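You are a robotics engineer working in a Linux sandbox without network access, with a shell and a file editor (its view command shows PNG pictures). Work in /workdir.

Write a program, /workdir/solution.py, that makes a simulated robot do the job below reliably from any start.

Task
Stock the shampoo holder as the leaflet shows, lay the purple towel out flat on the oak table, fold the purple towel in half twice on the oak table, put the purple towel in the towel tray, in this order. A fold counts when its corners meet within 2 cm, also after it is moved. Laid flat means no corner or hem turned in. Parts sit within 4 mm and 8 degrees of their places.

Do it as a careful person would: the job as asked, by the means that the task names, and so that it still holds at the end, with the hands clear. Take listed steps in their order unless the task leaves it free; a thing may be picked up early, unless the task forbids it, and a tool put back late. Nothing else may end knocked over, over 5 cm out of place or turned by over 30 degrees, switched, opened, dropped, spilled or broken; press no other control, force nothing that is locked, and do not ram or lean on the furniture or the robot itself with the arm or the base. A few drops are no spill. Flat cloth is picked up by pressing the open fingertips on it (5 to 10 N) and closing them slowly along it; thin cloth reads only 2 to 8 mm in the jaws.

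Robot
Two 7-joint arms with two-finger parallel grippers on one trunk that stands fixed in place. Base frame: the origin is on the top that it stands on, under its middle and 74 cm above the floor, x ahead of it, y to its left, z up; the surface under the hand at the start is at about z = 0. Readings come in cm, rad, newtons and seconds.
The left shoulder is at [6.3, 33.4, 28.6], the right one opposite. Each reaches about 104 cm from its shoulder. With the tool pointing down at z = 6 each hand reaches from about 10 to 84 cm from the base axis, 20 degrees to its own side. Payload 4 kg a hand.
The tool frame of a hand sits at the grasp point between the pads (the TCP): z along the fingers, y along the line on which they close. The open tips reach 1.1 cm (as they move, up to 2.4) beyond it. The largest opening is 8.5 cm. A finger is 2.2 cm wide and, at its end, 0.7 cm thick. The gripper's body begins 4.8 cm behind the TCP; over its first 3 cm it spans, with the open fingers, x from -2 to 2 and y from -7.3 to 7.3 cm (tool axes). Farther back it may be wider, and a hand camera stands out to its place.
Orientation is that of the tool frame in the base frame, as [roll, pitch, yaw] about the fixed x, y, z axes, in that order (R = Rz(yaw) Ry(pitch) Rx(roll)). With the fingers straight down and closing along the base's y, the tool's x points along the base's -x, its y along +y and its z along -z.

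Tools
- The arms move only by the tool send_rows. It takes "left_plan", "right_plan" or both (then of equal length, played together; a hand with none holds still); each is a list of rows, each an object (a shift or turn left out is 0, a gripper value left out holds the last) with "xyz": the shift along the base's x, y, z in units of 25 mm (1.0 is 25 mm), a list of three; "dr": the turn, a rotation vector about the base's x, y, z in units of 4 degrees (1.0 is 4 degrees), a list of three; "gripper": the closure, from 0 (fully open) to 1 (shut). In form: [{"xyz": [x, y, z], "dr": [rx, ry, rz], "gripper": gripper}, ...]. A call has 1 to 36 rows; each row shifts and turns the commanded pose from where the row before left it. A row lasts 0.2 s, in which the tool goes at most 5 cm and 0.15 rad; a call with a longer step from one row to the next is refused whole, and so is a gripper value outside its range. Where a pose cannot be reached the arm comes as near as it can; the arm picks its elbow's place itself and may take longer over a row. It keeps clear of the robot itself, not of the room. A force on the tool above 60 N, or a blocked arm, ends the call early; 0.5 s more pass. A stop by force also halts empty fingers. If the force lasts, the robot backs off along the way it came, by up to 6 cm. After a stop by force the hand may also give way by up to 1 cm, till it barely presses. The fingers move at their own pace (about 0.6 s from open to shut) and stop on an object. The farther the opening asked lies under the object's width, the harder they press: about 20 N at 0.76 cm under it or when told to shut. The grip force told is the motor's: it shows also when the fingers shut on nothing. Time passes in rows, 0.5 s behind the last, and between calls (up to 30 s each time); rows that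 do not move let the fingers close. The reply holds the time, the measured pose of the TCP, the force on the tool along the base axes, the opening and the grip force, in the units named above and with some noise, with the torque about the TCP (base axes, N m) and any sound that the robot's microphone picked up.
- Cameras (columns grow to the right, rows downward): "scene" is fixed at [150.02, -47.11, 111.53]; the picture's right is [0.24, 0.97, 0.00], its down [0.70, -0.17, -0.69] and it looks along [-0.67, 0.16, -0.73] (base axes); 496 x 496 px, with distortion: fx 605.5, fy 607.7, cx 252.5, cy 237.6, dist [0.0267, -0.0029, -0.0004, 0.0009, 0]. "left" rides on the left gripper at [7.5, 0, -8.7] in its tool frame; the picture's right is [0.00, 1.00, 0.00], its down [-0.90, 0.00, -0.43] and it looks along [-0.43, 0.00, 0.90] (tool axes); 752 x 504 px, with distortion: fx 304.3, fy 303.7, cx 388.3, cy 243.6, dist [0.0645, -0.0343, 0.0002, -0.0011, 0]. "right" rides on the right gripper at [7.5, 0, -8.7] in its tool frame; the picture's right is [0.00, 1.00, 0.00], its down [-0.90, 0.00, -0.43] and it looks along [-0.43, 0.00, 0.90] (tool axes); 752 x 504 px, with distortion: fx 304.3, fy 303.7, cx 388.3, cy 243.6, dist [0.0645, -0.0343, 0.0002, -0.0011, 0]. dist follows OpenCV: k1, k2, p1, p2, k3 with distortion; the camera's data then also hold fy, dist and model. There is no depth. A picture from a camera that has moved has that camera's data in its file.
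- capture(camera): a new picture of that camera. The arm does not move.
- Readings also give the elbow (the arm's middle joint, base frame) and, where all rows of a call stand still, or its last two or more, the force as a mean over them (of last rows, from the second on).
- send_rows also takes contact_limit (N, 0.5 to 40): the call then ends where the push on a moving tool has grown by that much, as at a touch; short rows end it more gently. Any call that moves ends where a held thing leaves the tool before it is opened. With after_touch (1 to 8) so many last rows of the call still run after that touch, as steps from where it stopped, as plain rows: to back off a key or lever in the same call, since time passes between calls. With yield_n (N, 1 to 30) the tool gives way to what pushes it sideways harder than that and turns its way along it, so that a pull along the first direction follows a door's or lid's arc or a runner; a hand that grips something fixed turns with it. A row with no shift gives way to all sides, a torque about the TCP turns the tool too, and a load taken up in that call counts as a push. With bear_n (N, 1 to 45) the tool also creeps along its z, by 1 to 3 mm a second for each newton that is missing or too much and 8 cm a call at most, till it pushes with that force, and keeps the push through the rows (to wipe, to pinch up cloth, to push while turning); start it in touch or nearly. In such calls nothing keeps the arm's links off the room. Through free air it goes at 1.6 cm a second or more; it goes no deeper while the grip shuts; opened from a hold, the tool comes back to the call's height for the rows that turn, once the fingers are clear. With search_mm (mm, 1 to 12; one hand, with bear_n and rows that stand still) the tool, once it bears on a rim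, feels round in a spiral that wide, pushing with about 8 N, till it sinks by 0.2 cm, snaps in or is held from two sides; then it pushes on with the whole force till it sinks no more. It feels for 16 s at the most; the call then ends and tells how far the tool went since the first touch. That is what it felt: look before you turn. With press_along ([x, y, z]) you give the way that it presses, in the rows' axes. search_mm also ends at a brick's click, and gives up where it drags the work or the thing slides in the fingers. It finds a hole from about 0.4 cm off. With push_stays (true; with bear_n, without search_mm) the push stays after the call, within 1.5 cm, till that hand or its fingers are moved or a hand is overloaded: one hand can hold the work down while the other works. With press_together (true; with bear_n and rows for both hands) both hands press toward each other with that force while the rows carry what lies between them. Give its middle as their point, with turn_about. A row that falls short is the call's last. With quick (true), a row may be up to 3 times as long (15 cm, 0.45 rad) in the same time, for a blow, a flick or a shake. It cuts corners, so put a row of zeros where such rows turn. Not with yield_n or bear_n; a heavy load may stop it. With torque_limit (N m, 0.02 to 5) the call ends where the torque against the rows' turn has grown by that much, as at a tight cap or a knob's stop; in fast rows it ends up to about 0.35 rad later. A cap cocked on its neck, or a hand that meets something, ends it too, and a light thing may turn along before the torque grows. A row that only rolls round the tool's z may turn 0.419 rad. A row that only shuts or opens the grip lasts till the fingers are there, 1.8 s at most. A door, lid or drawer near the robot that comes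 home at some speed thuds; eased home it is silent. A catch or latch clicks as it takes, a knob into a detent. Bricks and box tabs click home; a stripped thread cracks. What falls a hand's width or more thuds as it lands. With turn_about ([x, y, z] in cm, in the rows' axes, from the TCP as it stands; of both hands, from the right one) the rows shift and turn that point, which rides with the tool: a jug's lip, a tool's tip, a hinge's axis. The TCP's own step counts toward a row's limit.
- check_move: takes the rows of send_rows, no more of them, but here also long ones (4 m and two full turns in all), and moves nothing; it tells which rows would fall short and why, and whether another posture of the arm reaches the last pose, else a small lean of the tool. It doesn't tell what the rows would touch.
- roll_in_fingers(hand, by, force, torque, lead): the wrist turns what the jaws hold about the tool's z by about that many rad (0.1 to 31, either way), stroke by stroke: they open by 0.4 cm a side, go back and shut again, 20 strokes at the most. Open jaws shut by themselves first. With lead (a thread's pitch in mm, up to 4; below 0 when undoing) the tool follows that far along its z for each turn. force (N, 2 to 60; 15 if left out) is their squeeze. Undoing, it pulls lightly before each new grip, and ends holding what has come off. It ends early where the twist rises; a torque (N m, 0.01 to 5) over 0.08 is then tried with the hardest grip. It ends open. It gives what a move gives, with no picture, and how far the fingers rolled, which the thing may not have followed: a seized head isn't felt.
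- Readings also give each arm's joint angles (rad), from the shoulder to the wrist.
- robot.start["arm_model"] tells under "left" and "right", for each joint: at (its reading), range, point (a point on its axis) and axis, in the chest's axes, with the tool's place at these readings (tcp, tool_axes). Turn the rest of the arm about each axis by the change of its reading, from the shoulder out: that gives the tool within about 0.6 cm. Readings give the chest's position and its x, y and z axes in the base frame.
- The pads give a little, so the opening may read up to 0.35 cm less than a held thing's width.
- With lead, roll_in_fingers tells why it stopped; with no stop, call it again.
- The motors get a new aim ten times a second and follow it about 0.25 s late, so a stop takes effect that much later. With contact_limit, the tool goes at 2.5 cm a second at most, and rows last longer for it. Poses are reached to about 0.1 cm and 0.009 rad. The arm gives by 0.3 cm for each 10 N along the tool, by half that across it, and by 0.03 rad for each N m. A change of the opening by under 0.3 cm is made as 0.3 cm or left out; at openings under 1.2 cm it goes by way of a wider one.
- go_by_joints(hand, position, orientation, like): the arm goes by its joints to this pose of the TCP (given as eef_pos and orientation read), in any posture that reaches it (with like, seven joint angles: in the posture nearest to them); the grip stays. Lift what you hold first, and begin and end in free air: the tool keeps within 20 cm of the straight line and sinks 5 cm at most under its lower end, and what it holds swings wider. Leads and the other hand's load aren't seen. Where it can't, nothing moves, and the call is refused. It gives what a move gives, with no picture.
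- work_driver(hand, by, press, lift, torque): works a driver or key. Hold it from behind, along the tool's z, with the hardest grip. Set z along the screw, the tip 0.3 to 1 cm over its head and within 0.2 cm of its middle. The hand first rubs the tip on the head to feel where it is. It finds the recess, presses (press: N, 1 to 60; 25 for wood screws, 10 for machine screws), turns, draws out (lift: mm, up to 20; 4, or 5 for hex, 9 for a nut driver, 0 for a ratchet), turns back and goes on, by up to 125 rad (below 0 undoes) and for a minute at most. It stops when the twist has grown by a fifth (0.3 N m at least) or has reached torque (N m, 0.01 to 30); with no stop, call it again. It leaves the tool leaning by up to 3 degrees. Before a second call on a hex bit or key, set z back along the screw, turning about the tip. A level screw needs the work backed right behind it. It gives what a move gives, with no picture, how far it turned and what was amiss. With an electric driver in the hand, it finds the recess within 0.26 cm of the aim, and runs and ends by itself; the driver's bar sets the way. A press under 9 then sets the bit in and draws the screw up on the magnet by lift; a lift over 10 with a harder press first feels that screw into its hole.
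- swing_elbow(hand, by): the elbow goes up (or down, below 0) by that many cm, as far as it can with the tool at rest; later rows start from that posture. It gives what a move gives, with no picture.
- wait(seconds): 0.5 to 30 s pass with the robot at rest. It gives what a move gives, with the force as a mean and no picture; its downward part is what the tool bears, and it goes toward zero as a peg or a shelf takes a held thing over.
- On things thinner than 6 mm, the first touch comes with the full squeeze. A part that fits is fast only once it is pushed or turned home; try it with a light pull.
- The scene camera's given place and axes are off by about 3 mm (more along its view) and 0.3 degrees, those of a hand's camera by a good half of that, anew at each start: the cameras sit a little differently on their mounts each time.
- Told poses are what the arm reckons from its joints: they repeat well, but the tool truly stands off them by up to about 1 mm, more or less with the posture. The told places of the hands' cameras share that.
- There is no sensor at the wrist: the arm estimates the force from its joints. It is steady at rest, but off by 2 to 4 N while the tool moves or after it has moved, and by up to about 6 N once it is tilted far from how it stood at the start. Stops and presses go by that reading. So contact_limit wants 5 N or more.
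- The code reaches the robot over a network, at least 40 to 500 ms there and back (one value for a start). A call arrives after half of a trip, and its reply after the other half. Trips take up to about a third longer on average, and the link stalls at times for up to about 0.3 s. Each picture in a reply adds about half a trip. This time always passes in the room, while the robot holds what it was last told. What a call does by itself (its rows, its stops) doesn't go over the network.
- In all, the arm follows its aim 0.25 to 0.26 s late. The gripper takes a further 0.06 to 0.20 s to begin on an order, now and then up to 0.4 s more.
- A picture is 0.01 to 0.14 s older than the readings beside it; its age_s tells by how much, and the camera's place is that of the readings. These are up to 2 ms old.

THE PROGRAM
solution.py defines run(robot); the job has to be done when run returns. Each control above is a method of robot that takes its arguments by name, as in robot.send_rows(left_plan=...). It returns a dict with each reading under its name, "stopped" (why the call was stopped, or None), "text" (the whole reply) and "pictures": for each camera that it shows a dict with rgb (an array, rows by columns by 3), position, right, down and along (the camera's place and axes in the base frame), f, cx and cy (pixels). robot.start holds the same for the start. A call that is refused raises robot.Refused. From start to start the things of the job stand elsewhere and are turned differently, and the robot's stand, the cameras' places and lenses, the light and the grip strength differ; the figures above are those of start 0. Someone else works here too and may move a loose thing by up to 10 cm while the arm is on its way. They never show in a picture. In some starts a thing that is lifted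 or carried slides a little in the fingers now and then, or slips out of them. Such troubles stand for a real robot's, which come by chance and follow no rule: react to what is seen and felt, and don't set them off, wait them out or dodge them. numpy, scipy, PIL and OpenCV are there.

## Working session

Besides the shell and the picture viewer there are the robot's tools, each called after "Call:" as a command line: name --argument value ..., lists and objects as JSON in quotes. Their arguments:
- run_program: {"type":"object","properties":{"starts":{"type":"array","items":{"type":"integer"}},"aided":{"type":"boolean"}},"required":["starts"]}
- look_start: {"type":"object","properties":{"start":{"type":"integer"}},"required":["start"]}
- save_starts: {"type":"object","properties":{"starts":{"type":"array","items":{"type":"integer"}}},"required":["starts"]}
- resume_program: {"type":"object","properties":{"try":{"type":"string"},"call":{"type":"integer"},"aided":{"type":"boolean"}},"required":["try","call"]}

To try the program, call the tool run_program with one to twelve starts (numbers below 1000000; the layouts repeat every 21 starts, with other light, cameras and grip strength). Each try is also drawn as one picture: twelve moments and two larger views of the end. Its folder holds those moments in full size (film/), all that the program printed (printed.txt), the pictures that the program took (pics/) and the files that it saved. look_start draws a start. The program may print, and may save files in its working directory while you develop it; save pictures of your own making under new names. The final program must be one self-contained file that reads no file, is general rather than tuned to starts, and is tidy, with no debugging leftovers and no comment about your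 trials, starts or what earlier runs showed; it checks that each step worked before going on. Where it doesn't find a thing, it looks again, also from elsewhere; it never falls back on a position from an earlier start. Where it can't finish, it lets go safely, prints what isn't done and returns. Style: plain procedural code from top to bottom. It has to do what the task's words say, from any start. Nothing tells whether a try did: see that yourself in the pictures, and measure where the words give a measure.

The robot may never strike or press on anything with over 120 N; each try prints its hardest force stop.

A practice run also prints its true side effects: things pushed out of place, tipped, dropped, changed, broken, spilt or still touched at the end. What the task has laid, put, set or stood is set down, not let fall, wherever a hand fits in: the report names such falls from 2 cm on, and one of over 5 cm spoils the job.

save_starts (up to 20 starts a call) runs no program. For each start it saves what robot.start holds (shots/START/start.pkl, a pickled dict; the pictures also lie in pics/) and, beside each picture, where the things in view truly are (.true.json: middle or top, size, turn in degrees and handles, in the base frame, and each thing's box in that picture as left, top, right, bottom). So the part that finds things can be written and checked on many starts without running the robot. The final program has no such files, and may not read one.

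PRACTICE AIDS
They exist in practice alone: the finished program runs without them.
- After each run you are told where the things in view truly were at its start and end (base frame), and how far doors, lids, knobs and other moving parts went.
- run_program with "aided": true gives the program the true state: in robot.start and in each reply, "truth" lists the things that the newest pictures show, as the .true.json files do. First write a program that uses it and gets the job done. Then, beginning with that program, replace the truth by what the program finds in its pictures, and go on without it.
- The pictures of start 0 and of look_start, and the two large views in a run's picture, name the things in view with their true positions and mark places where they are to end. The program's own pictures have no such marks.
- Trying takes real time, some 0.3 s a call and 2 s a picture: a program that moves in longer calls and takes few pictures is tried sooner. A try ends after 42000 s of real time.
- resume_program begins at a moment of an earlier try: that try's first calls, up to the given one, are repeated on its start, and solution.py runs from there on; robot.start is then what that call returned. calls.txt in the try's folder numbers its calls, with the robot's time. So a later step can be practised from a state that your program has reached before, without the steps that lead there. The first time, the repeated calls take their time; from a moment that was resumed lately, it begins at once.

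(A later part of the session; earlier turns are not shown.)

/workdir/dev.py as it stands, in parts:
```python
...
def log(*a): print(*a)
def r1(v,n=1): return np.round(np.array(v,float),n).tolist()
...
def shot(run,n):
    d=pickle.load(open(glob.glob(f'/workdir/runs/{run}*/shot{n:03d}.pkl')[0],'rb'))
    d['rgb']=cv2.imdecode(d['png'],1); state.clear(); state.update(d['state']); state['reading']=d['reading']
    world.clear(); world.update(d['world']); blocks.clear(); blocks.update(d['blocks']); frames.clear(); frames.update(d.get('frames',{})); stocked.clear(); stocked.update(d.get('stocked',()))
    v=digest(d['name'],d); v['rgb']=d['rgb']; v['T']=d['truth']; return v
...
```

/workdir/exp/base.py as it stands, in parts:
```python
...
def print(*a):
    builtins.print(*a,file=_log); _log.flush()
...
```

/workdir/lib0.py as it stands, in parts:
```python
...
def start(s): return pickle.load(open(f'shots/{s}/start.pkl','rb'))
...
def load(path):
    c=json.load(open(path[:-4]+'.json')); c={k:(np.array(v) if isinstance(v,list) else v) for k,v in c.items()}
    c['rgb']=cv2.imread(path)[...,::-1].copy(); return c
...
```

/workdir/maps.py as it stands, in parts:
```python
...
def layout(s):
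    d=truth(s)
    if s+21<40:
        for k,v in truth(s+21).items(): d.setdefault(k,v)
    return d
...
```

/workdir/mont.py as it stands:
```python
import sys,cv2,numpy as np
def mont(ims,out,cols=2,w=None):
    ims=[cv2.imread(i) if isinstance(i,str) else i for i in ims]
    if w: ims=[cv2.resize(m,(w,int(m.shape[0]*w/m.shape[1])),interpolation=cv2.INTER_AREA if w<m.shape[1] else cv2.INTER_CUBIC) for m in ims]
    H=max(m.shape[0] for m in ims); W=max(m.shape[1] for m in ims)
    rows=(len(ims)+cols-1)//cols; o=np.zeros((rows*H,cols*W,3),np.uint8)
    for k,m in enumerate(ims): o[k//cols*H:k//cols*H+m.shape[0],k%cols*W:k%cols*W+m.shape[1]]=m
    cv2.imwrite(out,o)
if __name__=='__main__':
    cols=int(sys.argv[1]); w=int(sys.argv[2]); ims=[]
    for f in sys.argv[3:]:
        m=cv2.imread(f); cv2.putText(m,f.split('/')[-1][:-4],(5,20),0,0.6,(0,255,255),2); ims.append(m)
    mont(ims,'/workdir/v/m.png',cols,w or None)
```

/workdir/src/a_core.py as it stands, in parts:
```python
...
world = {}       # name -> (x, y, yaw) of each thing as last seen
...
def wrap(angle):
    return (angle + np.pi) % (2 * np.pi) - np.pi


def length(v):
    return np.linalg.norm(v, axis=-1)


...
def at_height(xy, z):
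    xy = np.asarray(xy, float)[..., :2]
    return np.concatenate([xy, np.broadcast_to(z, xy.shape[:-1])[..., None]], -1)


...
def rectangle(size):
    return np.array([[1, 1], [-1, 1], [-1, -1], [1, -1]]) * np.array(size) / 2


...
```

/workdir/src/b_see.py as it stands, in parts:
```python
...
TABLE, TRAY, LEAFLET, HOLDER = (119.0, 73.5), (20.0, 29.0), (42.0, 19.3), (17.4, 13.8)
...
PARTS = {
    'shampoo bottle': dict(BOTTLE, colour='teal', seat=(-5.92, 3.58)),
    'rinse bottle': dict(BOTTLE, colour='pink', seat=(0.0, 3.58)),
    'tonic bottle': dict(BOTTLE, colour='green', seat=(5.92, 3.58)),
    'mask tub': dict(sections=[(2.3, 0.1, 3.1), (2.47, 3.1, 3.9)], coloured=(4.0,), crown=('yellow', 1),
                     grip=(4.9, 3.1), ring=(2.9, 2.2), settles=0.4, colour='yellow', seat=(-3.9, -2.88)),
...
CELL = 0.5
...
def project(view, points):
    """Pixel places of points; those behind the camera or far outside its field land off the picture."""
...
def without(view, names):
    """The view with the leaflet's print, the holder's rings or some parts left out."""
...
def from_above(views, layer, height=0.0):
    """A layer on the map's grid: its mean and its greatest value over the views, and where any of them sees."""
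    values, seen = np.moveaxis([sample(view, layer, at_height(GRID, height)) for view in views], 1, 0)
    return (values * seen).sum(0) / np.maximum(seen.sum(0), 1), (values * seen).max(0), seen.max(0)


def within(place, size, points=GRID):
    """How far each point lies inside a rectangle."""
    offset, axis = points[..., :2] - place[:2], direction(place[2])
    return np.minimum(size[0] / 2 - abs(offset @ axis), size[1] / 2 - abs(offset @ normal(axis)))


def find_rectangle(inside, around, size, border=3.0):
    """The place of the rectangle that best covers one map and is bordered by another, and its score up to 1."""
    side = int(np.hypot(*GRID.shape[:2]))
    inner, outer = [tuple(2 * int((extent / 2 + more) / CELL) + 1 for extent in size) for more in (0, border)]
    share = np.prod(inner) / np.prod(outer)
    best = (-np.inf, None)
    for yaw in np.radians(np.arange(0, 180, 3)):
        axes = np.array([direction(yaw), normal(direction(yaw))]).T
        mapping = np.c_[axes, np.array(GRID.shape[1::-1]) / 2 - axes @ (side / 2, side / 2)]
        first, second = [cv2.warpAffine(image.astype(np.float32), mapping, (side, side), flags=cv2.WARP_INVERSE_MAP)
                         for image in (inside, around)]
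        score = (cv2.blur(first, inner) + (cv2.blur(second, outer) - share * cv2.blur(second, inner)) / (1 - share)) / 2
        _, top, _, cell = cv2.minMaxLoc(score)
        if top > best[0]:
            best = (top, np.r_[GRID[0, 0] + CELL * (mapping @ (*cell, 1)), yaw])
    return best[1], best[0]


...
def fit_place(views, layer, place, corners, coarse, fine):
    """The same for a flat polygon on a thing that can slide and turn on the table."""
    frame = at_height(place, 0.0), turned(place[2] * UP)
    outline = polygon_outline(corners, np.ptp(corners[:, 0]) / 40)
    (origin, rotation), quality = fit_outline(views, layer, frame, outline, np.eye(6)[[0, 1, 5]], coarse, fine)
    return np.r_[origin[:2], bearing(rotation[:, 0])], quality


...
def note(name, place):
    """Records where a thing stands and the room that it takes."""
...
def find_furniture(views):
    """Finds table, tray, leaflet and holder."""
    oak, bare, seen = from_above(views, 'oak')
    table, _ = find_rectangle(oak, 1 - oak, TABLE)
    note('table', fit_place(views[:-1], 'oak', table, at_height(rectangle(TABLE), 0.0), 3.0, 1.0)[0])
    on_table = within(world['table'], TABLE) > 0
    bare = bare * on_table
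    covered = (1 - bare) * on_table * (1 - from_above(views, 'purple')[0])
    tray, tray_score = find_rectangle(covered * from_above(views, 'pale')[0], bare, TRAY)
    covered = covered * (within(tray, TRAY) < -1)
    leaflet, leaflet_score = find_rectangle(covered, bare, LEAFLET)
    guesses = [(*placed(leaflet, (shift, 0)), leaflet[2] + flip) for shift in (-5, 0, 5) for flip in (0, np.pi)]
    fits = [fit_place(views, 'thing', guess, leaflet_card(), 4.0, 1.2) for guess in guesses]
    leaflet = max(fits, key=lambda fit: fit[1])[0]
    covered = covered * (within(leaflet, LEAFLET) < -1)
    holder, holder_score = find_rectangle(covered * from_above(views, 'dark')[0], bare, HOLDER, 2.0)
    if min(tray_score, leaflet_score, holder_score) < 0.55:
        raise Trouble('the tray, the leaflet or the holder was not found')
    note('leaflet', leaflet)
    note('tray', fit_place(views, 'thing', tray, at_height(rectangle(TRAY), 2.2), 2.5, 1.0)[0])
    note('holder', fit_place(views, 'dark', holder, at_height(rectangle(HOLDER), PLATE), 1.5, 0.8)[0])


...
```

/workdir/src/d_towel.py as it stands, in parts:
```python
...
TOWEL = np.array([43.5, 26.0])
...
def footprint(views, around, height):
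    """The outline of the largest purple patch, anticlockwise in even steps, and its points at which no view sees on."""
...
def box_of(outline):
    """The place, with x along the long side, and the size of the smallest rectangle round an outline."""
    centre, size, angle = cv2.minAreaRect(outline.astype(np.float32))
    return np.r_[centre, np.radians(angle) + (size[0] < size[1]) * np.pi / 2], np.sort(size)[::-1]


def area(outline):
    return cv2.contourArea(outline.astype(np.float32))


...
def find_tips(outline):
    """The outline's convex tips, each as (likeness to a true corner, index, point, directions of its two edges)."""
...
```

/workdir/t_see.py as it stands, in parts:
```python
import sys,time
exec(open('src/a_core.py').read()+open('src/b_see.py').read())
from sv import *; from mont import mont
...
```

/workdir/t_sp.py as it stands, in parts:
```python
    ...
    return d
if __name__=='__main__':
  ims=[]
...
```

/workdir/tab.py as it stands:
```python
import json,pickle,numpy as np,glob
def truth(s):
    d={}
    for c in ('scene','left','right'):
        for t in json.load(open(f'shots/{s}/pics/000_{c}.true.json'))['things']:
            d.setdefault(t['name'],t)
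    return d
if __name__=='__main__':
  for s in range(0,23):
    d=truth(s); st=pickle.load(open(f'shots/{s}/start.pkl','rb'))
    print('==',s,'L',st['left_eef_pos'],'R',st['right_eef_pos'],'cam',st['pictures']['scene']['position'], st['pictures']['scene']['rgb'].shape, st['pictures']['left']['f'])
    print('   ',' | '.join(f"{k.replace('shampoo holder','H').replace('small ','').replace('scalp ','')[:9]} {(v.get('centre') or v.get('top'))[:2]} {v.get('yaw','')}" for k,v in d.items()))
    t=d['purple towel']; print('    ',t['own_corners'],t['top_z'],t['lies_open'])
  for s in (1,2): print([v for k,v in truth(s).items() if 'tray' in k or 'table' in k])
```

```bash
cd /workdir && sed -n '/STOCKED/,$p' runs/024_start74/log.txt | grep -v "shot " | cut -c1-260 | tail -n +91 | head -40; for s in 75 79; do echo == $s; sed -n '/STOCKED/,$p' runs/024_start$s/log.txt | grep -E "spread|^.[0-9]+. towel|TROUBLE|taut|drag|Trace|Error|>" | sed -E 's/T \[\[.*\]\] //; s/gaps.*//' | cut -c1-130 | head -60; done
```

```text
[641] pinch left [50.1, -14.4] [-0.04, 1.0] tilt -0.0 shift -0.2 1.0
[648]    shut True 0.2 0.56 [-0.2, 0.2, 2.1]
[654]    laid [0.56] T [[42.0, 28.6, 0.3], [41.7, 28.6, 1.5], [43.2, 22.9, 2.7], [53.6, 9.8, 3.4]] open 0.28 top 4.2 gaps 01:0.3 32:16.7 03:22.1 12:5.9 02:5.8 13:22.2
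[660] towel [48.16, 17.17, 1.6] [23.98, 14.39] area 0.257 1 T [[42.0, 28.6, 0.3], [41.6, 28.6, 1.2], [42.1, 28.7, 2.4], [53.6, 9.8, 3.3]] open 0.28 top 4.4 gaps 01:0.4 32:22.1 03:22.1 12:0.5 02:0.1 13:22.3
[660] sizes [[23.14, 21.11], [11.25, 12.89]] 0.844 tray -30.57
[660] STAGE 2
[664] Traceback (most recent call last):
  File "solution.py", line 1664, in run
    put_towel_away()
    ~~~~~~~~~~~~~~^^
  File "solution.py", line 1585, in put_towel_away
    locate_tray()
    ~~~~~~~~~~~^^
  File "solution.py", line 1568, in locate_tray
    log('tray', r1(world['tray'], 2), r1(place, 2), r1(quality, 2), TRUTH['towel tray']['top'])
                                                                    ~~~~~~~~~~~~~~~~~~~^^^^^^^
KeyError: 'top'

== 75
[331] spread [0.16, 31.53, 32.87, 1.51]
[336] towel [59.33, -3.93, 0.37] [28.66, 17.11] area 0.298 1 open 0.29 top 5.9 
[336] drag -34.7
[383] towel [31.23, 33.94, 1.38] [47.41, 17.11] area 0.512 2 open 0.51 top 3.4 
[417]    taut True 41.2 [[-0.8, -5.2, -0.2], [1.6, 4.9, -0.3]] open 0.18 top 30.8 
[439] towel [31.34, 35.8, 1.46] [49.92, 25.79] area 0.651 2 open 0.64 top 3.3
[473]    taut True 41.0 [[-1.3, -5.8, 0.2], [0.2, 4.7, -0.9]] open 0.12 top 30.4 
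[496] towel [30.45, 32.0, 1.55] [45.15, 24.79] area 0.89 2 open 0.87 top 2.5
[516]    > 280 left hand out of reach, approached as far as the arm can: row 12 (row 12: joint 4 at its end (1 is at the shoulder)
[518]    > 281 left hand out of reach, approached as far as the arm can: row 1
[520]    > 283 left hand out of reach, approached as far as the arm can: row 1 (row 1: joint 4 at its end (1 is at the shoulder); 
[521]    > 284 left hand out of reach, approached as far as the arm can: row 2 (row 2: joint 4 at its end (1 is at the shoulder); 
[522]    > 285 left hand out of reach, approached as far as the arm can: row 2 (row 2: joint 4 at its end (1 is at the shoulder); 
[528]    taut True 41.5 [[-0.8, -1.3, -1.0], [1.2, -1.7, -0.5]] open 0.46 top 29.2 
[550] towel [25.28, 23.14, 1.73] [34.02, 26.47] area 0.531 1 open 0.51 top 3.7 
[550] drag -39.0
[558]    > 302 left hand out of reach, approached as far as the arm can: row 1
[559]    > 304 left hand out of reach, approached as far as the arm can: row 1 (row 1: joint 4 at its end (1 is at the shoulder); 
[560]    > 305 left hand out of reach, approached as far as the arm can: row 2 (row 2: joint 4 at its end (1 is at the shoulder); 
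[561]    > 306 left hand out of reach, approached as far as the arm can: row 1 (row 1: joint 4 at its end (1 is at the shoulder); 
[561] TROUBLE the towel is not in the fingers
[563]    > 307 left hand out of reach, approached as far as the arm can: row 1
[568] towel [25.42, 23.41, 1.73] [34.04, 26.2] area 0.519 1 open 0.51 top 3.7 
[568] drag -32.4
[576]    > 313 left hand out of reach, approached as far as the arm can: row 1
[577]    > 315 left hand out of reach, approached as far as the arm can: row 1 (row 1: joint 4 at its end (1 is at the shoulder); 
[578]    > 316 left hand out of reach, approached as far as the arm can: row 2 (row 2: joint 4 at its end (1 is at the shoulder); 
[579]    > 317 left hand out of reach, approached as far as the arm can: row 3 (row 3: joint 4 at its end (1 is at the shoulder); 
[601] towel [25.18, 22.75, 1.72] [34.13, 26.58] area 0.536 1 open 0.52 top 3.5 
[616] TROUBLE the towel is not in the fingers
[627] towel [24.75, 22.54, 1.68] [33.63, 26.39] area 0.521 1 open 0.52 top 3.4 
[627] drag -36.9
[632]    > 340 left hand out of reach, approached as far as the arm can: row 6 (row 6: joint 4 at its end (1 is at the shoulder); 
[632] TROUBLE the left hand did not arrive
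[636] towel [24.76, 22.61, 1.68] [33.67, 26.38] area 0.521 1 open 0.52 top 3.4 
[636] drag -31.0
[642]    > 345 left hand out of reach, approached as far as the arm can: row 6 (row 6: joint 4 at its end (1 is at the shoulder); 
[642] TROUBLE the left hand did not arrive
[644]    > 346 left hand out of reach, approached as far as the arm can: row 1
[648] towel [24.79, 22.61, 1.68] [33.67, 26.34] area 0.521 1 open 0.52 top 3.4 
[648] drag -45.7
[655]    > 354 left hand out of reach, approached as far as the arm can: row 1 (row 1: joint 4 at its end (1 is at the shoulder); 
[659]    > 355 left hand out of reach, approached as far as the arm can: row 4 (row 4: the arm would meet the robot's body; short 
[661]    > 356 left hand out of reach, approached as far as the arm can: row 3 (row 3: joint 4 at its end (1 is at the shoulder); 
[682] towel [24.57, 22.33, 1.67] [33.91, 26.73] area 0.536 1 open 0.52 top 3.3 
[697] TROUBLE the towel is not in the fingers
[709] towel [24.25, 22.26, 1.64] [33.37, 26.47] area 0.521 1 open 0.52 top 3.2 
[709] drag -31.0
[720] TROUBLE the towel is not in the fingers
[724] towel [24.78, 22.58, 1.68] [33.81, 26.37] area 0.524 1 open 0.52 top 3.4 
[724] drag -39.9
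[731]    > 389 left hand out of reach, approached as far as the arm can: row 1
[733]    > 391 left hand out of reach, approached as far as the arm can: row 1 (row 1: joint 4 at its end (1 is at the shoulder); 
[735]    > 392 left hand out of reach, approached as far as the arm can: row 3 (row 3: joint 4 at its end (1 is at the shoulder); 
[736]    > 393 left hand out of reach, approached as far as the arm can: row 2 (row 2: joint 4 at its end (1 is at the shoulder); 
[757] towel [24.67, 22.28, 1.68] [34.09, 26.73] area 0.54 1 open 0.53 top 3.8 
[773] TROUBLE the towel is not in the fingers
[784] towel [24.41, 22.23, 1.65] [33.64, 26.47] area 0.525 1 open 0.53 top 3.8 
[784] drag -39.5
[815] towel [28.7, 26.8, 1.69] [35.44, 19.93] area 0.41 1 open 0.41 top 4.0 
== 79
[260] spread [2.4, 32.03, -9.51, 0.71]
[265] towel [35.87, -17.35, 0.91] [29.42, 17.04] area 0.293 1 open 0.28 top 6.0 
[265] drag -31.4
[286] TROUBLE the towel is not in the fingers
[298] towel [35.93, -17.31, 0.9] [29.26, 17.07] area 0.293 1 open 0.28 top 6.1 
[298] drag -33.7
[349] towel [31.98, -9.62, 0.93] [44.66, 17.82] area 0.436 1 open 0.43 top 3.9 
[379]    > 198 stopped in row 9 (left hand): the force on the tool changed by as much as was asked; the commanded pose now lies on
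[379]    taut False 22.1 [[-1.7, -1.5, 1.4], [3.7, -0.9, -4.2]] open 0.17 top 30.2 
[389]    > 203 stopped in row 1 (left hand): the arm was blocked (arm near the other arm); the commanded pose is now the measured 
[400] towel [32.15, -8.87, 2.17] [33.47, 26.09] area 0.524 2 open 0.51 top 4.0 
[400] drag -33.3
[452] towel [32.49, -11.93, 0.85] [43.31, 18.86] area 0.442 1 open 0.45 top 4.2 
[468] TROUBLE the towel is not in the fingers
[476] towel [32.41, -12.01, 0.85] [43.06, 18.89] area 0.441 1 open 0.45 top 4.2 
[476] drag -32.8
[498] TROUBLE the towel is not in the fingers
[509] towel [32.31, -12.12, 0.85] [43.0, 18.85] area 0.441 1 open 0.45 top 4.2 
[509] drag -32.0
[556] towel [30.65, -7.97, 0.82] [50.23, 19.1] area 0.532 1 open 0.54 top 3.2 
[591]    > 285 right hand out of reach, approached as far as the arm can: row 13 (row 13: joint 4 at its end (1 is at the shoulder
[591] TROUBLE the right hand did not arrive
[604]    > 291 right hand out of reach, approached as far as the arm can: row 1
[609] towel [32.05, -8.25, 0.71] [49.81, 19.08] area 0.525 1 open 0.53 top 2.9 
[609] drag -32.5
[657] towel [29.13, -9.16, 0.77] [48.74, 16.69] area 0.46 1 open 0.46 top 4.2 
[672]    > 321 right hand out of reach, approached as far as the arm can: row 9 (row 9: joint 4 at its end (1 is at the shoulder);
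[672] TROUBLE the right hand did not arrive
[683] towel [29.02, -9.26, 0.77] [48.32, 16.72] area 0.457 1 open 0.46 top 4.1 
[683] drag -27.1
[738] towel [33.57, -9.71, 0.86] [46.11, 15.48] area 0.473 1 open 0.47 top 3.5 
[738] drag -56.0
[788] towel [31.46, -10.99, 0.46] [48.98, 16.47] area 0.454 1 open 0.45 top 3.0 
[812]    > 379 right hand out of reach, approached as far as the arm can: row 1 (row 1: joint 4 at its end (1 is at the shoulder);
[821]    taut True 41.5 [[1.2, 0.0, -0.4], [2.5, -1.8, -3.3]] open 0.3 top 30.4 
[842] towel [44.28, -2.95, 1.15] [28.78, 24.66] area 0.431 2 open 0.43 top 5.2 
[842] drag -29.7
[890] towel [35.73, -6.91, 0.84] [38.34, 17.38] area 0.425 1 open 0.42 top 4.2 
[908]    > 419 right hand out of reach, approached as far as the arm can: row 12 (row 12: joint 4 at its end (1 is at the shoulder
[908] TROUBLE the right hand did not arrive
[920] towel [35.29, -7.25, 0.85] [37.62, 17.55] area 0.43 1 open 0.42 top 4.1 
[920] drag -73.2
[943] TROUBLE the towel is not in the fingers
[956] towel [35.31, -7.33, 0.87] [37.66, 17.31] area 0.425 1 open 0.42 top 4.0 
[956] drag -109.4
[976] TROUBLE the towel is not in the fingers
[988] towel [35.59, -7.21, 0.75] [37.56, 17.63] area 0.432 1 open 0.43 top 4.4 
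[988] drag -55.5
[1036] towel [35.53, -9.2, 0.31] [39.56, 23.49] area 0.553 1 open 0.55 top 4.3 
[1057]    > 482 right hand out of reach, approached as far as the arm can: row 1
[1060]    > 483 right hand out of reach, approached as far as the arm can: row 14 (row 14: joint 4, 7 at its end (1 is at the shou
[1060] TROUBLE the right hand did not arrive
[1069]    > 489 right hand out of reach, approached as far as the arm can: row 1
[1071]    > 490 right hand out of reach, approached as far as the arm can: row 3 (row 3: joint 6, 7 at its end (1 is at the should
[1071] TROUBLE the right hand did not arrive
[1072]    > 491 right hand out of reach, approached as far as the arm can: row 1
[1073]    > 492 right hand out of reach, approached as far as the arm can: row 1 (row 1: joint 6, 7 at its end (1 is at the should
[1073] TROUBLE the right hand did not arrive
[1074]    > 493 right hand out of reach, approached as far as the arm can: row 1
[1075]    > 494 right hand out of reach, approached as far as the arm can: row 1 (row 1: joint 6, 7 at its end (1 is at the should
```

```bash
cd /workdir && for s in 74 75 79; do stat -c '%y' runs/024_start$s/shot001.pkl runs/024_start$s/log.txt | cut -c12-19 | tr '\n' ' '; echo; done; grep -m2 "joint 4 at its end" runs/024_start75/log.txt | cut -c1-400; python3 -c "
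import pickle
st=pickle.load(open('shots/1/start.pkl','rb'))
print([j['range'] for j in st['arm_model']['left']['joints']] if 'joints' in st['arm_model']['left'] else st['arm_model']['left'])"
cat > tw.py <<'E'
# tw.py RUN [first] [count]: outlines at each observation
from dev import *
import re
def tt(): return None
def observations(run):
    L=open(glob.glob(f'runs/{run}*/log.txt')[0]).read().split('\n'); last=[]; out=[]
    for l in L:
        m=re.search(r'shot (\d+) ',l)
        if m: last.append(int(m[1]))
        m=re.match(r'\[(\d+)\] towel .* area [\d.]+ (\d+)( T (\[\[.*\]\]))?',l)
        if m: out.append((m[1],last[-int(m[2]):],eval(m[4]) if m[4] else None))
    return out
def picture(run,t,ns,C,h=0.4):
    views=[shot(run,n) for n in ns]; ol,_=footprint([without(v,['leaflet']+list(PARTS)) for v in views],world['towel'],h)
    c=box_of(ol)[0][:2]; ax=np.arange(-30,30,0.15); cells=c+np.stack(np.meshgrid(ax,-ax),-1); im=np.zeros((400,400,3),np.uint8)
    for v in views[::-1]:
        px=project(v,at_height(cells,h)).astype(np.float32); w=cv2.remap(v['rgb'][...,::-1],px[...,0],px[...,1],cv2.INTER_LINEAR); u=cv2.remap(v['usable'],px[...,0],px[...,1],cv2.INTER_NEAREST)>0
        im[u]=w[u]
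    Q=lambda p:(int((p[0]-c[0]+30)/0.15),int((30-(p[1]-c[1]))/0.15))
    for q in ol[::2]: im[np.clip(Q(q)[1],0,399),np.clip(Q(q)[0],0,399)]=(0,255,255)
    for tp in find_tips(ol): cv2.circle(im,Q(tp[2]),3,(0,0,255),-1); cv2.putText(im,f'{tp[0]*100:.0f}',Q(tp[2]),0,0.55,(0,0,0),2)
    for i,q in enumerate(C or []): cv2.circle(im,Q(q),6,(0,255,0),1); cv2.putText(im,str(i),(Q(q)[0]-16,Q(q)[1]+16),0,0.5,(0,255,0),1)
    cv2.putText(im,f'{run[-3:]} t{t} {area(ol)/TOWEL.prod():.2f}',(3,15),0,0.55,(255,255,255),2)
    return im
if __name__=='__main__':
    ims=[]
    for a in sys.argv[1:]:
        run,_,sel=a.partition(':'); obs=observations(run)
        obs=[obs[int(i)] for i in sel.split(',')] if sel else obs
        ims+=[picture(run,*o) for o in obs]
    mont(ims,'v/m.png',min(len(ims),5))
E
python3 tw.py 024_start74:1,2,6,7,9 024_start75:1,2,3 024_start79:2,3,4,7,9,11,12
```

```text
12:34:12 12:52:35 
12:34:13 13:06:23 
12:34:10 13:08:21 
[516]    > 280 left hand out of reach, approached as far as the arm can: row 12 (row 12: joint 4 at its end (1 is at the shoulder); short by 1.0 cm and 0.035 rad)
[520]    > 283 left hand out of reach, approached as far as the arm can: row 1 (row 1: joint 4 at its end (1 is at the shoulder); short by 2.1 cm and 0.035 rad)
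{'at': [-0.17226, 0.51941, -0.77091, 1.41808, 0.36338, 1.34705, 2.53003], 'range': [[-3.05433, 3.05433], [-2.19911, 2.19911], [-3.05433, 3.05433], [0.03491, 2.53073], [-3.05433, 3.05433], [-2.04204, 2.04204], [-3.05433, 3.05433]], 'point': [[6.0, 33.0, -12.83], [5.91, 33.53, 0.0], [16.09, 35.95, 18.27], [26.07, 37.22, 36.75], [42.42, 25.03, 32.39], [50.87, 19.09, 30.06], [50.9, 19.07, 13.31]], 'axis': [[0.0, 0.0, -1.0], [-0.1715, 0.9852, 0.0], [0.489, 0.0851, 0.8681], [0.4729, 0.8104, -0.3459], [0.7988, -0.56, -0.2199], [0.5743, 0.8187, 0.001], [0.0023, -0.0004, -1.0]], 'slides': [False, False, False, False, False, False, False], 'tcp': [50.93, 19.06, -0.89], 'tool_axes': [[-1.0, 0.0001, -0.0023], [0.0001, 1.0, -0.0004], [0.0023, -0.0004, -1.0]]}
```

View /workdir/v/m.png

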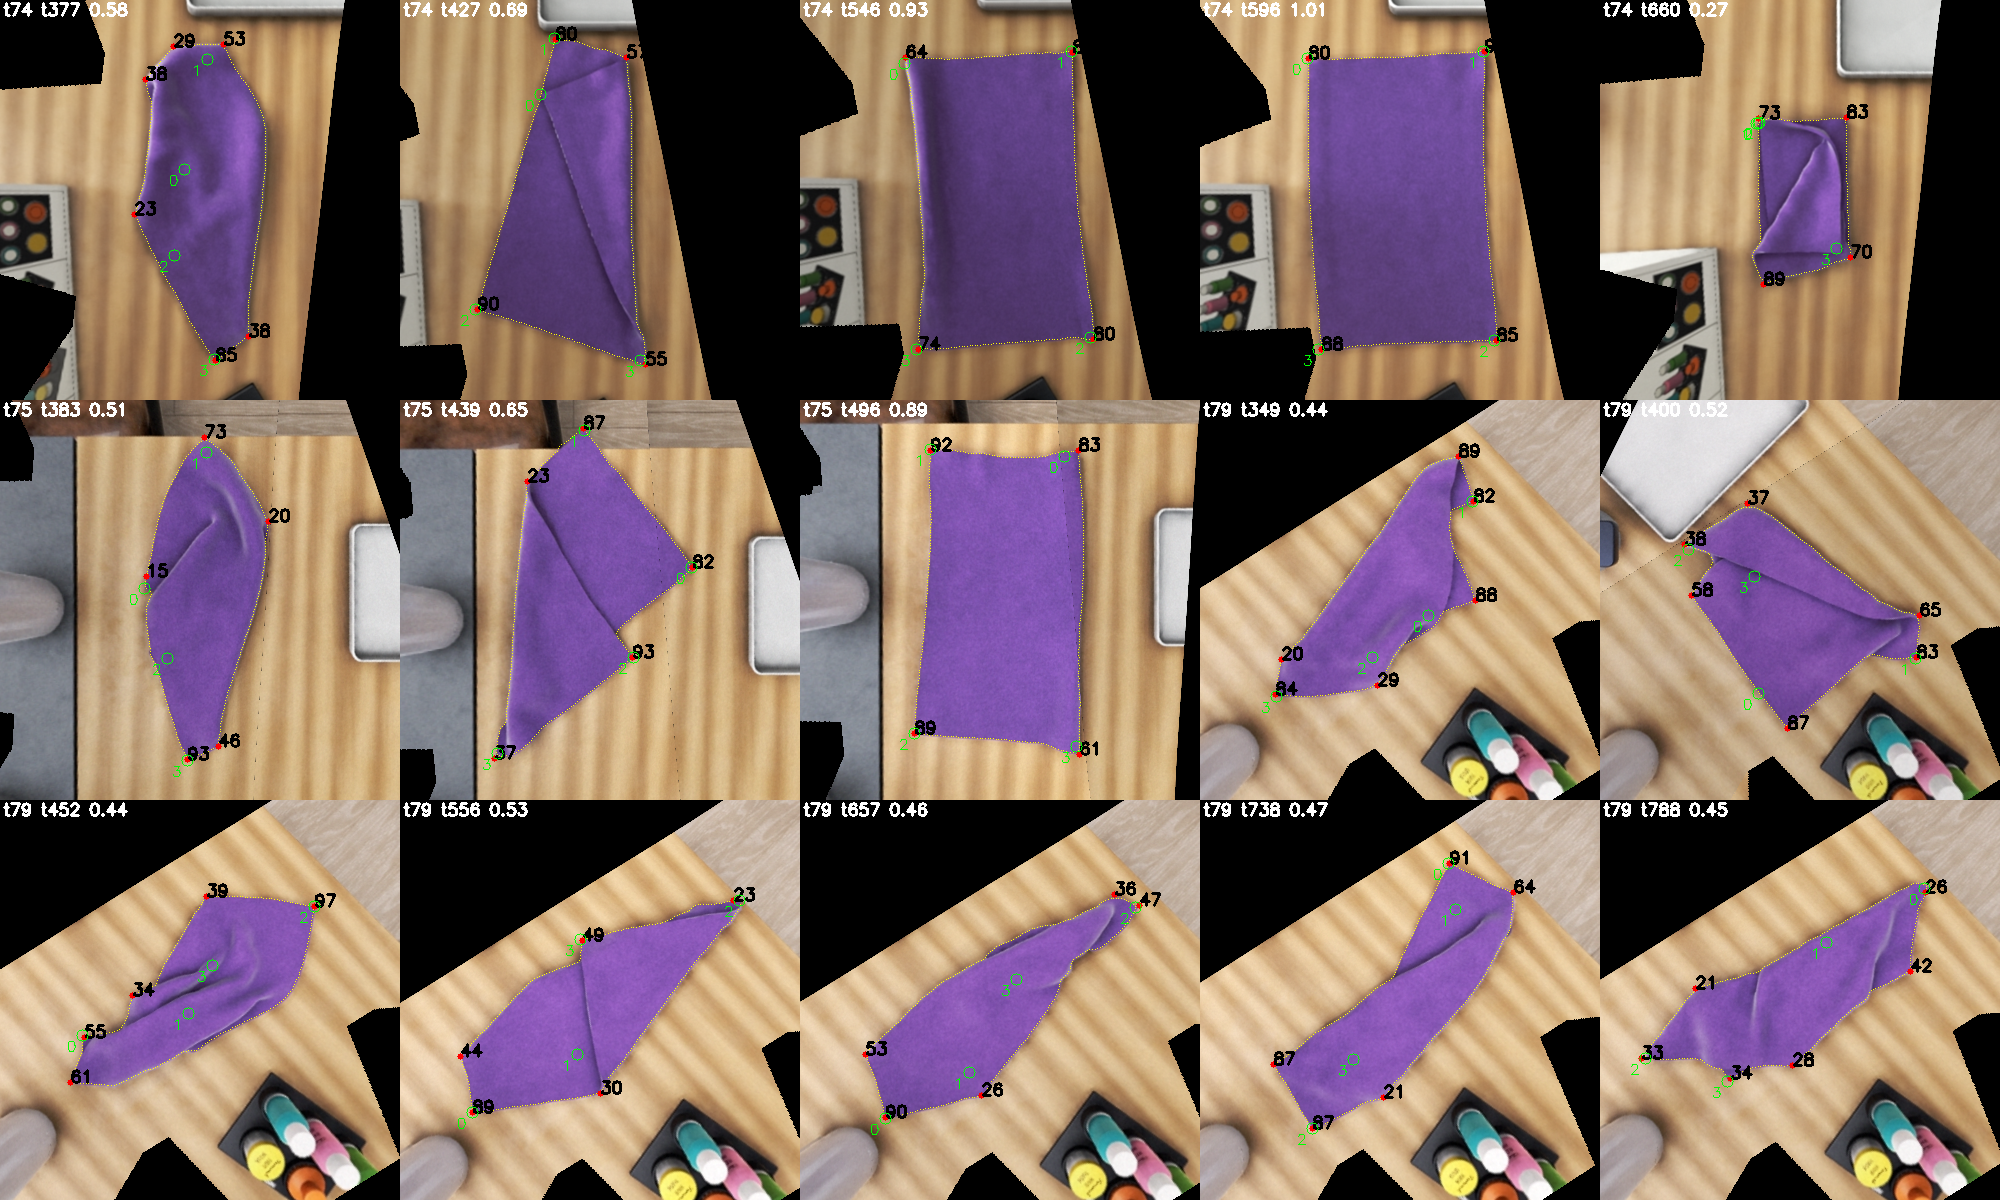

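```bash
cd /workdir && cat > t_f.py <<'E'
from dev import *
run=sys.argv[1]
views=[shot(run,n) for n in range(1,12)]
oak, bare, seen = from_above(views, 'oak')
table, sc = find_rectangle(oak, 1 - oak, TABLE); print(table,sc)
note('table', fit_place(views[:-1], 'oak', table, at_height(rectangle(TABLE), 0.0), 3.0, 1.0)[0]); print(world['table'])
on_table = within(world['table'], TABLE) > 0
bare = bare * on_table
covered = (1 - bare) * on_table * (1 - from_above(views, 'purple')[0])
tray, tray_score = find_rectangle(covered * from_above(views, 'pale')[0], bare, TRAY); print(tray,tray_score)
c2 = covered * (within(tray, TRAY) < -1)
leaflet, leaflet_score = find_rectangle(c2, bare, LEAFLET); print(leaflet,leaflet_score)
c3 = c2 * (within(leaflet, LEAFLET) < -1)
print(find_rectangle(c3 * from_above(views, 'dark')[0], bare, HOLDER, 2.0))
g=lambda m:cv2.cvtColor((np.clip(m,0,1)[::-1]*255).astype(np.uint8),cv2.COLOR_GRAY2BGR)
mont([g(oak),g(bare),g(covered),g(from_above(views,'pale')[0]),g(from_above(views,'dark')[0])]+[views[i]['rgb'][...,::-1] for i in (0,2,5,7,10)],'v/m.png',5,380)
E
python3 t_f.py 024_start77
```

```text
[ 37.4246212  -13.78858223   2.35619449] 0.7005663245130125
[ 41.21888959 -10.3970667    2.35833002]
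[14.94456136 16.72075857  2.30383461] 0.8449529256128395
[ 52.67942903 -40.13282321   2.30383461] 0.6470028199255466
(array([ 70.57017877, -28.6192347 ,   2.19911486]), 0.5002371672308072)
```

View /workdir/v/m.png

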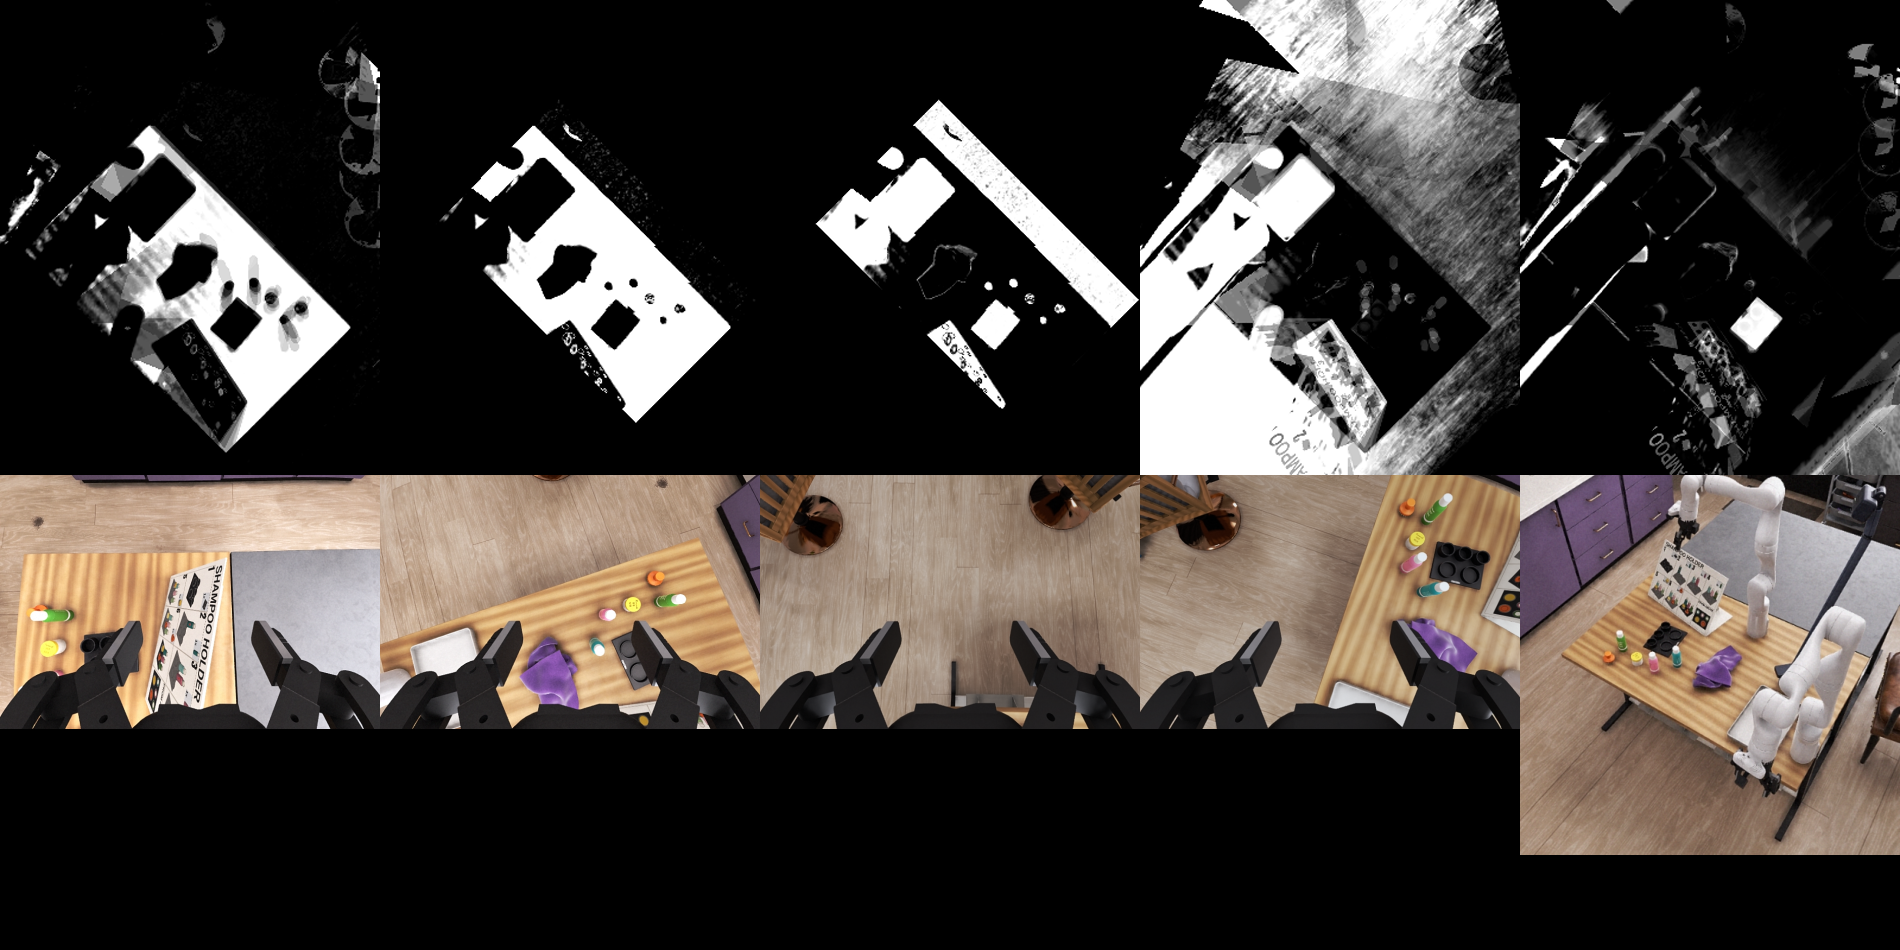

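```bash
cd /workdir && python3 - <<'E'
s=open('src/b_see.py').read()
old=s[s.index("    inner, outer = [tuple("):s.index("    best = (-np.inf, None)\n    for yaw")]
s=s.replace(old,"""    core, inner, outer = [tuple(2 * int((extent / 2 + more) / CELL) + 1 for extent in size) for more in (-border, 0, border)]

    def band(image, small, large):
        return (np.prod(large) * cv2.blur(image, large) - np.prod(small) * cv2.blur(image, small)) / (np.prod(large) - np.prod(small))

""")
old=s[s.index("        score = (cv2.blur(first, inner) +"):s.index("        _, top, _, cell")]
s=s.replace(old,"        score = (cv2.blur(first, inner) + band(first, core, inner) + 2 * band(second, inner, outer)) / 4\n")
s=s.replace("    if min(tray_score, leaflet_score, holder_score) < 0.55:","    log('scores', r1([tray_score, leaflet_score, holder_score], 2))\n    if min(tray_score, leaflet_score, holder_score) < 0.55:")
open('src/b_see.py','w').write(s)
E
cat > t_f2.py <<'E'
from dev import *
from maps import layout
for r in sys.argv[1:]:
    run=r.split('/')[1]; s=int(run.split('start')[1]); d=layout(s%21)
    views=[]
    for n in range(1,12):
        views.append(shot(run,n))
        if views[-1]['camera']=='scene': break
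    try: find_furniture(views)
    except Trouble as t: print(run,t); continue
    e=[]
    for k,n in (('table','oak table'),('tray','towel tray'),('leaflet','shampoo holder leaflet'),('holder','shampoo holder')):
        t=d.get(n) or views[-1]['T'].get(n)
        if t: e.append((k,r1(length(world[k][:2]-(t.get('centre') or t['top'])[:2])),r1(np.degrees(wrap(2*(world[k][2]-np.radians(t['yaw'])))/2),0)))
    print(run,e)
E
(python3 t_f2.py runs/024_* runs/023_start7[123] runs/020_* > /tmp/a.txt & python3 t_f2.py runs/021_* runs/022_* > /tmp/b.txt; wait); cat /tmp/a.txt /tmp/b.txt | paste - - | sed "s/[][(),']//g"
```

```text
scores 0.92 0.75 0.94	024_start74 table 0.9 -0.0 tray 0.0 -0.0 leaflet 0.3 -0.0 holder 0.2 0.0
scores 0.9 0.78 0.87	024_start75 table 0.6 0.0 tray 0.1 -0.0 leaflet 1.6 0.0 holder 0.5 -0.0
scores 0.84 0.84 0.91	024_start77 table 0.8 -0.0 tray 0.3 0.0 leaflet 0.1 -0.0 holder 0.0 -0.0
scores 0.93 0.77 0.89	024_start79 table 0.6 -0.0 tray 0.8 -0.0 leaflet 0.1 0.0 holder 0.2 -0.0
scores 0.9 0.86 0.91	023_start71 table 1.0 0.0 tray 0.1 0.0 leaflet 0.4 -0.0 holder 0.3 -0.0
scores 0.94 0.8 0.94	023_start72 table 0.9 0.0 tray 0.3 0.0 leaflet 0.2 -0.0 holder 0.1 0.0
scores 0.94 0.82 0.93	023_start73 table 0.6 0.0 tray 0.2 -0.0 leaflet 0.5 1.0 holder 0.3 -0.0
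scores 0.92 0.77 0.94	020_start53 table 0.6 0.0 tray 0.5 -0.0 leaflet 0.1 -1.0 holder 0.2 0.0
scores 0.94 0.81 0.92	020_start54 table 0.6 0.0 tray 0.2 -0.0 leaflet 0.1 0.0 holder 0.3 -0.0
scores 0.93 0.75 0.88	020_start55 table 0.7 -0.0 tray 0.2 -0.0 leaflet 0.4 0.0 holder 0.2 -1.0
scores 0.93 0.86 0.93	020_start56 table 1.2 0.0 tray 0.5 0.0 leaflet 0.4 -1.0 holder 0.4 -0.0
scores 0.93 0.82 0.94	021_start57 table 1.0 0.0 tray 0.2 -0.0 leaflet 0.2 -0.0 holder 0.2 -0.0
scores 0.9 0.83 0.9	021_start58 table 0.8 0.0 tray 0.9 0.0 leaflet 0.1 0.0 holder 0.2 0.0
scores 0.91 0.7 0.95	021_start59 table 1.1 0.0 tray 0.6 0.0 leaflet 0.4 -1.0 holder 0.4 -1.0
scores 0.9 0.71 0.88	021_start60 table 0.7 -0.0 tray 0.6 0.0 leaflet 0.3 -1.0 holder 0.1 -1.0
scores 0.93 0.79 0.94	021_start61 table 0.5 -0.0 tray 0.3 -0.0 leaflet 0.5 -0.0 holder 0.2 0.0
scores 0.92 0.84 0.94	021_start62 table 0.9 -0.0 tray 1.3 0.0 leaflet 0.2 -0.0 holder 0.1 -0.0
scores 0.91 0.76 0.91	021_start63 table 0.8 0.0 tray 1.5 0.0 leaflet 0.4 0.0 holder 0.3 -0.0
scores 0.91 0.84 0.91	021_start64 table 1.0 0.0 tray 0.4 0.0 leaflet 0.2 1.0 holder 0.3 -1.0
scores 0.91 0.77 0.92	021_start65 table 0.8 0.0 tray 0.1 0.0 leaflet 0.4 0.0 holder 0.4 1.0
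scores 0.89 0.81 0.93	021_start66 table 1.1 -0.0 tray 0.6 0.0 leaflet 0.1 0.0 holder 0.2 1.0
scores 0.91 0.84 0.93	022_start67 table 0.8 -0.0 tray 0.4 0.0 leaflet 0.4 -0.0 holder 0.4 -0.0
scores 0.91 0.73 0.93	022_start68 table 0.9 0.0 tray 0.3 0.0 leaflet 0.2 0.0 holder 0.2 -1.0
scores 0.86 0.73 0.85	022_start69 table 0.4 0.0 tray 0.4 -0.0 leaflet 0.4 -0.0 holder 0.1 -0.0
scores 0.91 0.8 0.93	022_start70 table 1.0 0.0 tray 0.5 1.0 leaflet 0.7 1.0 holder 0.5 -0.0
```

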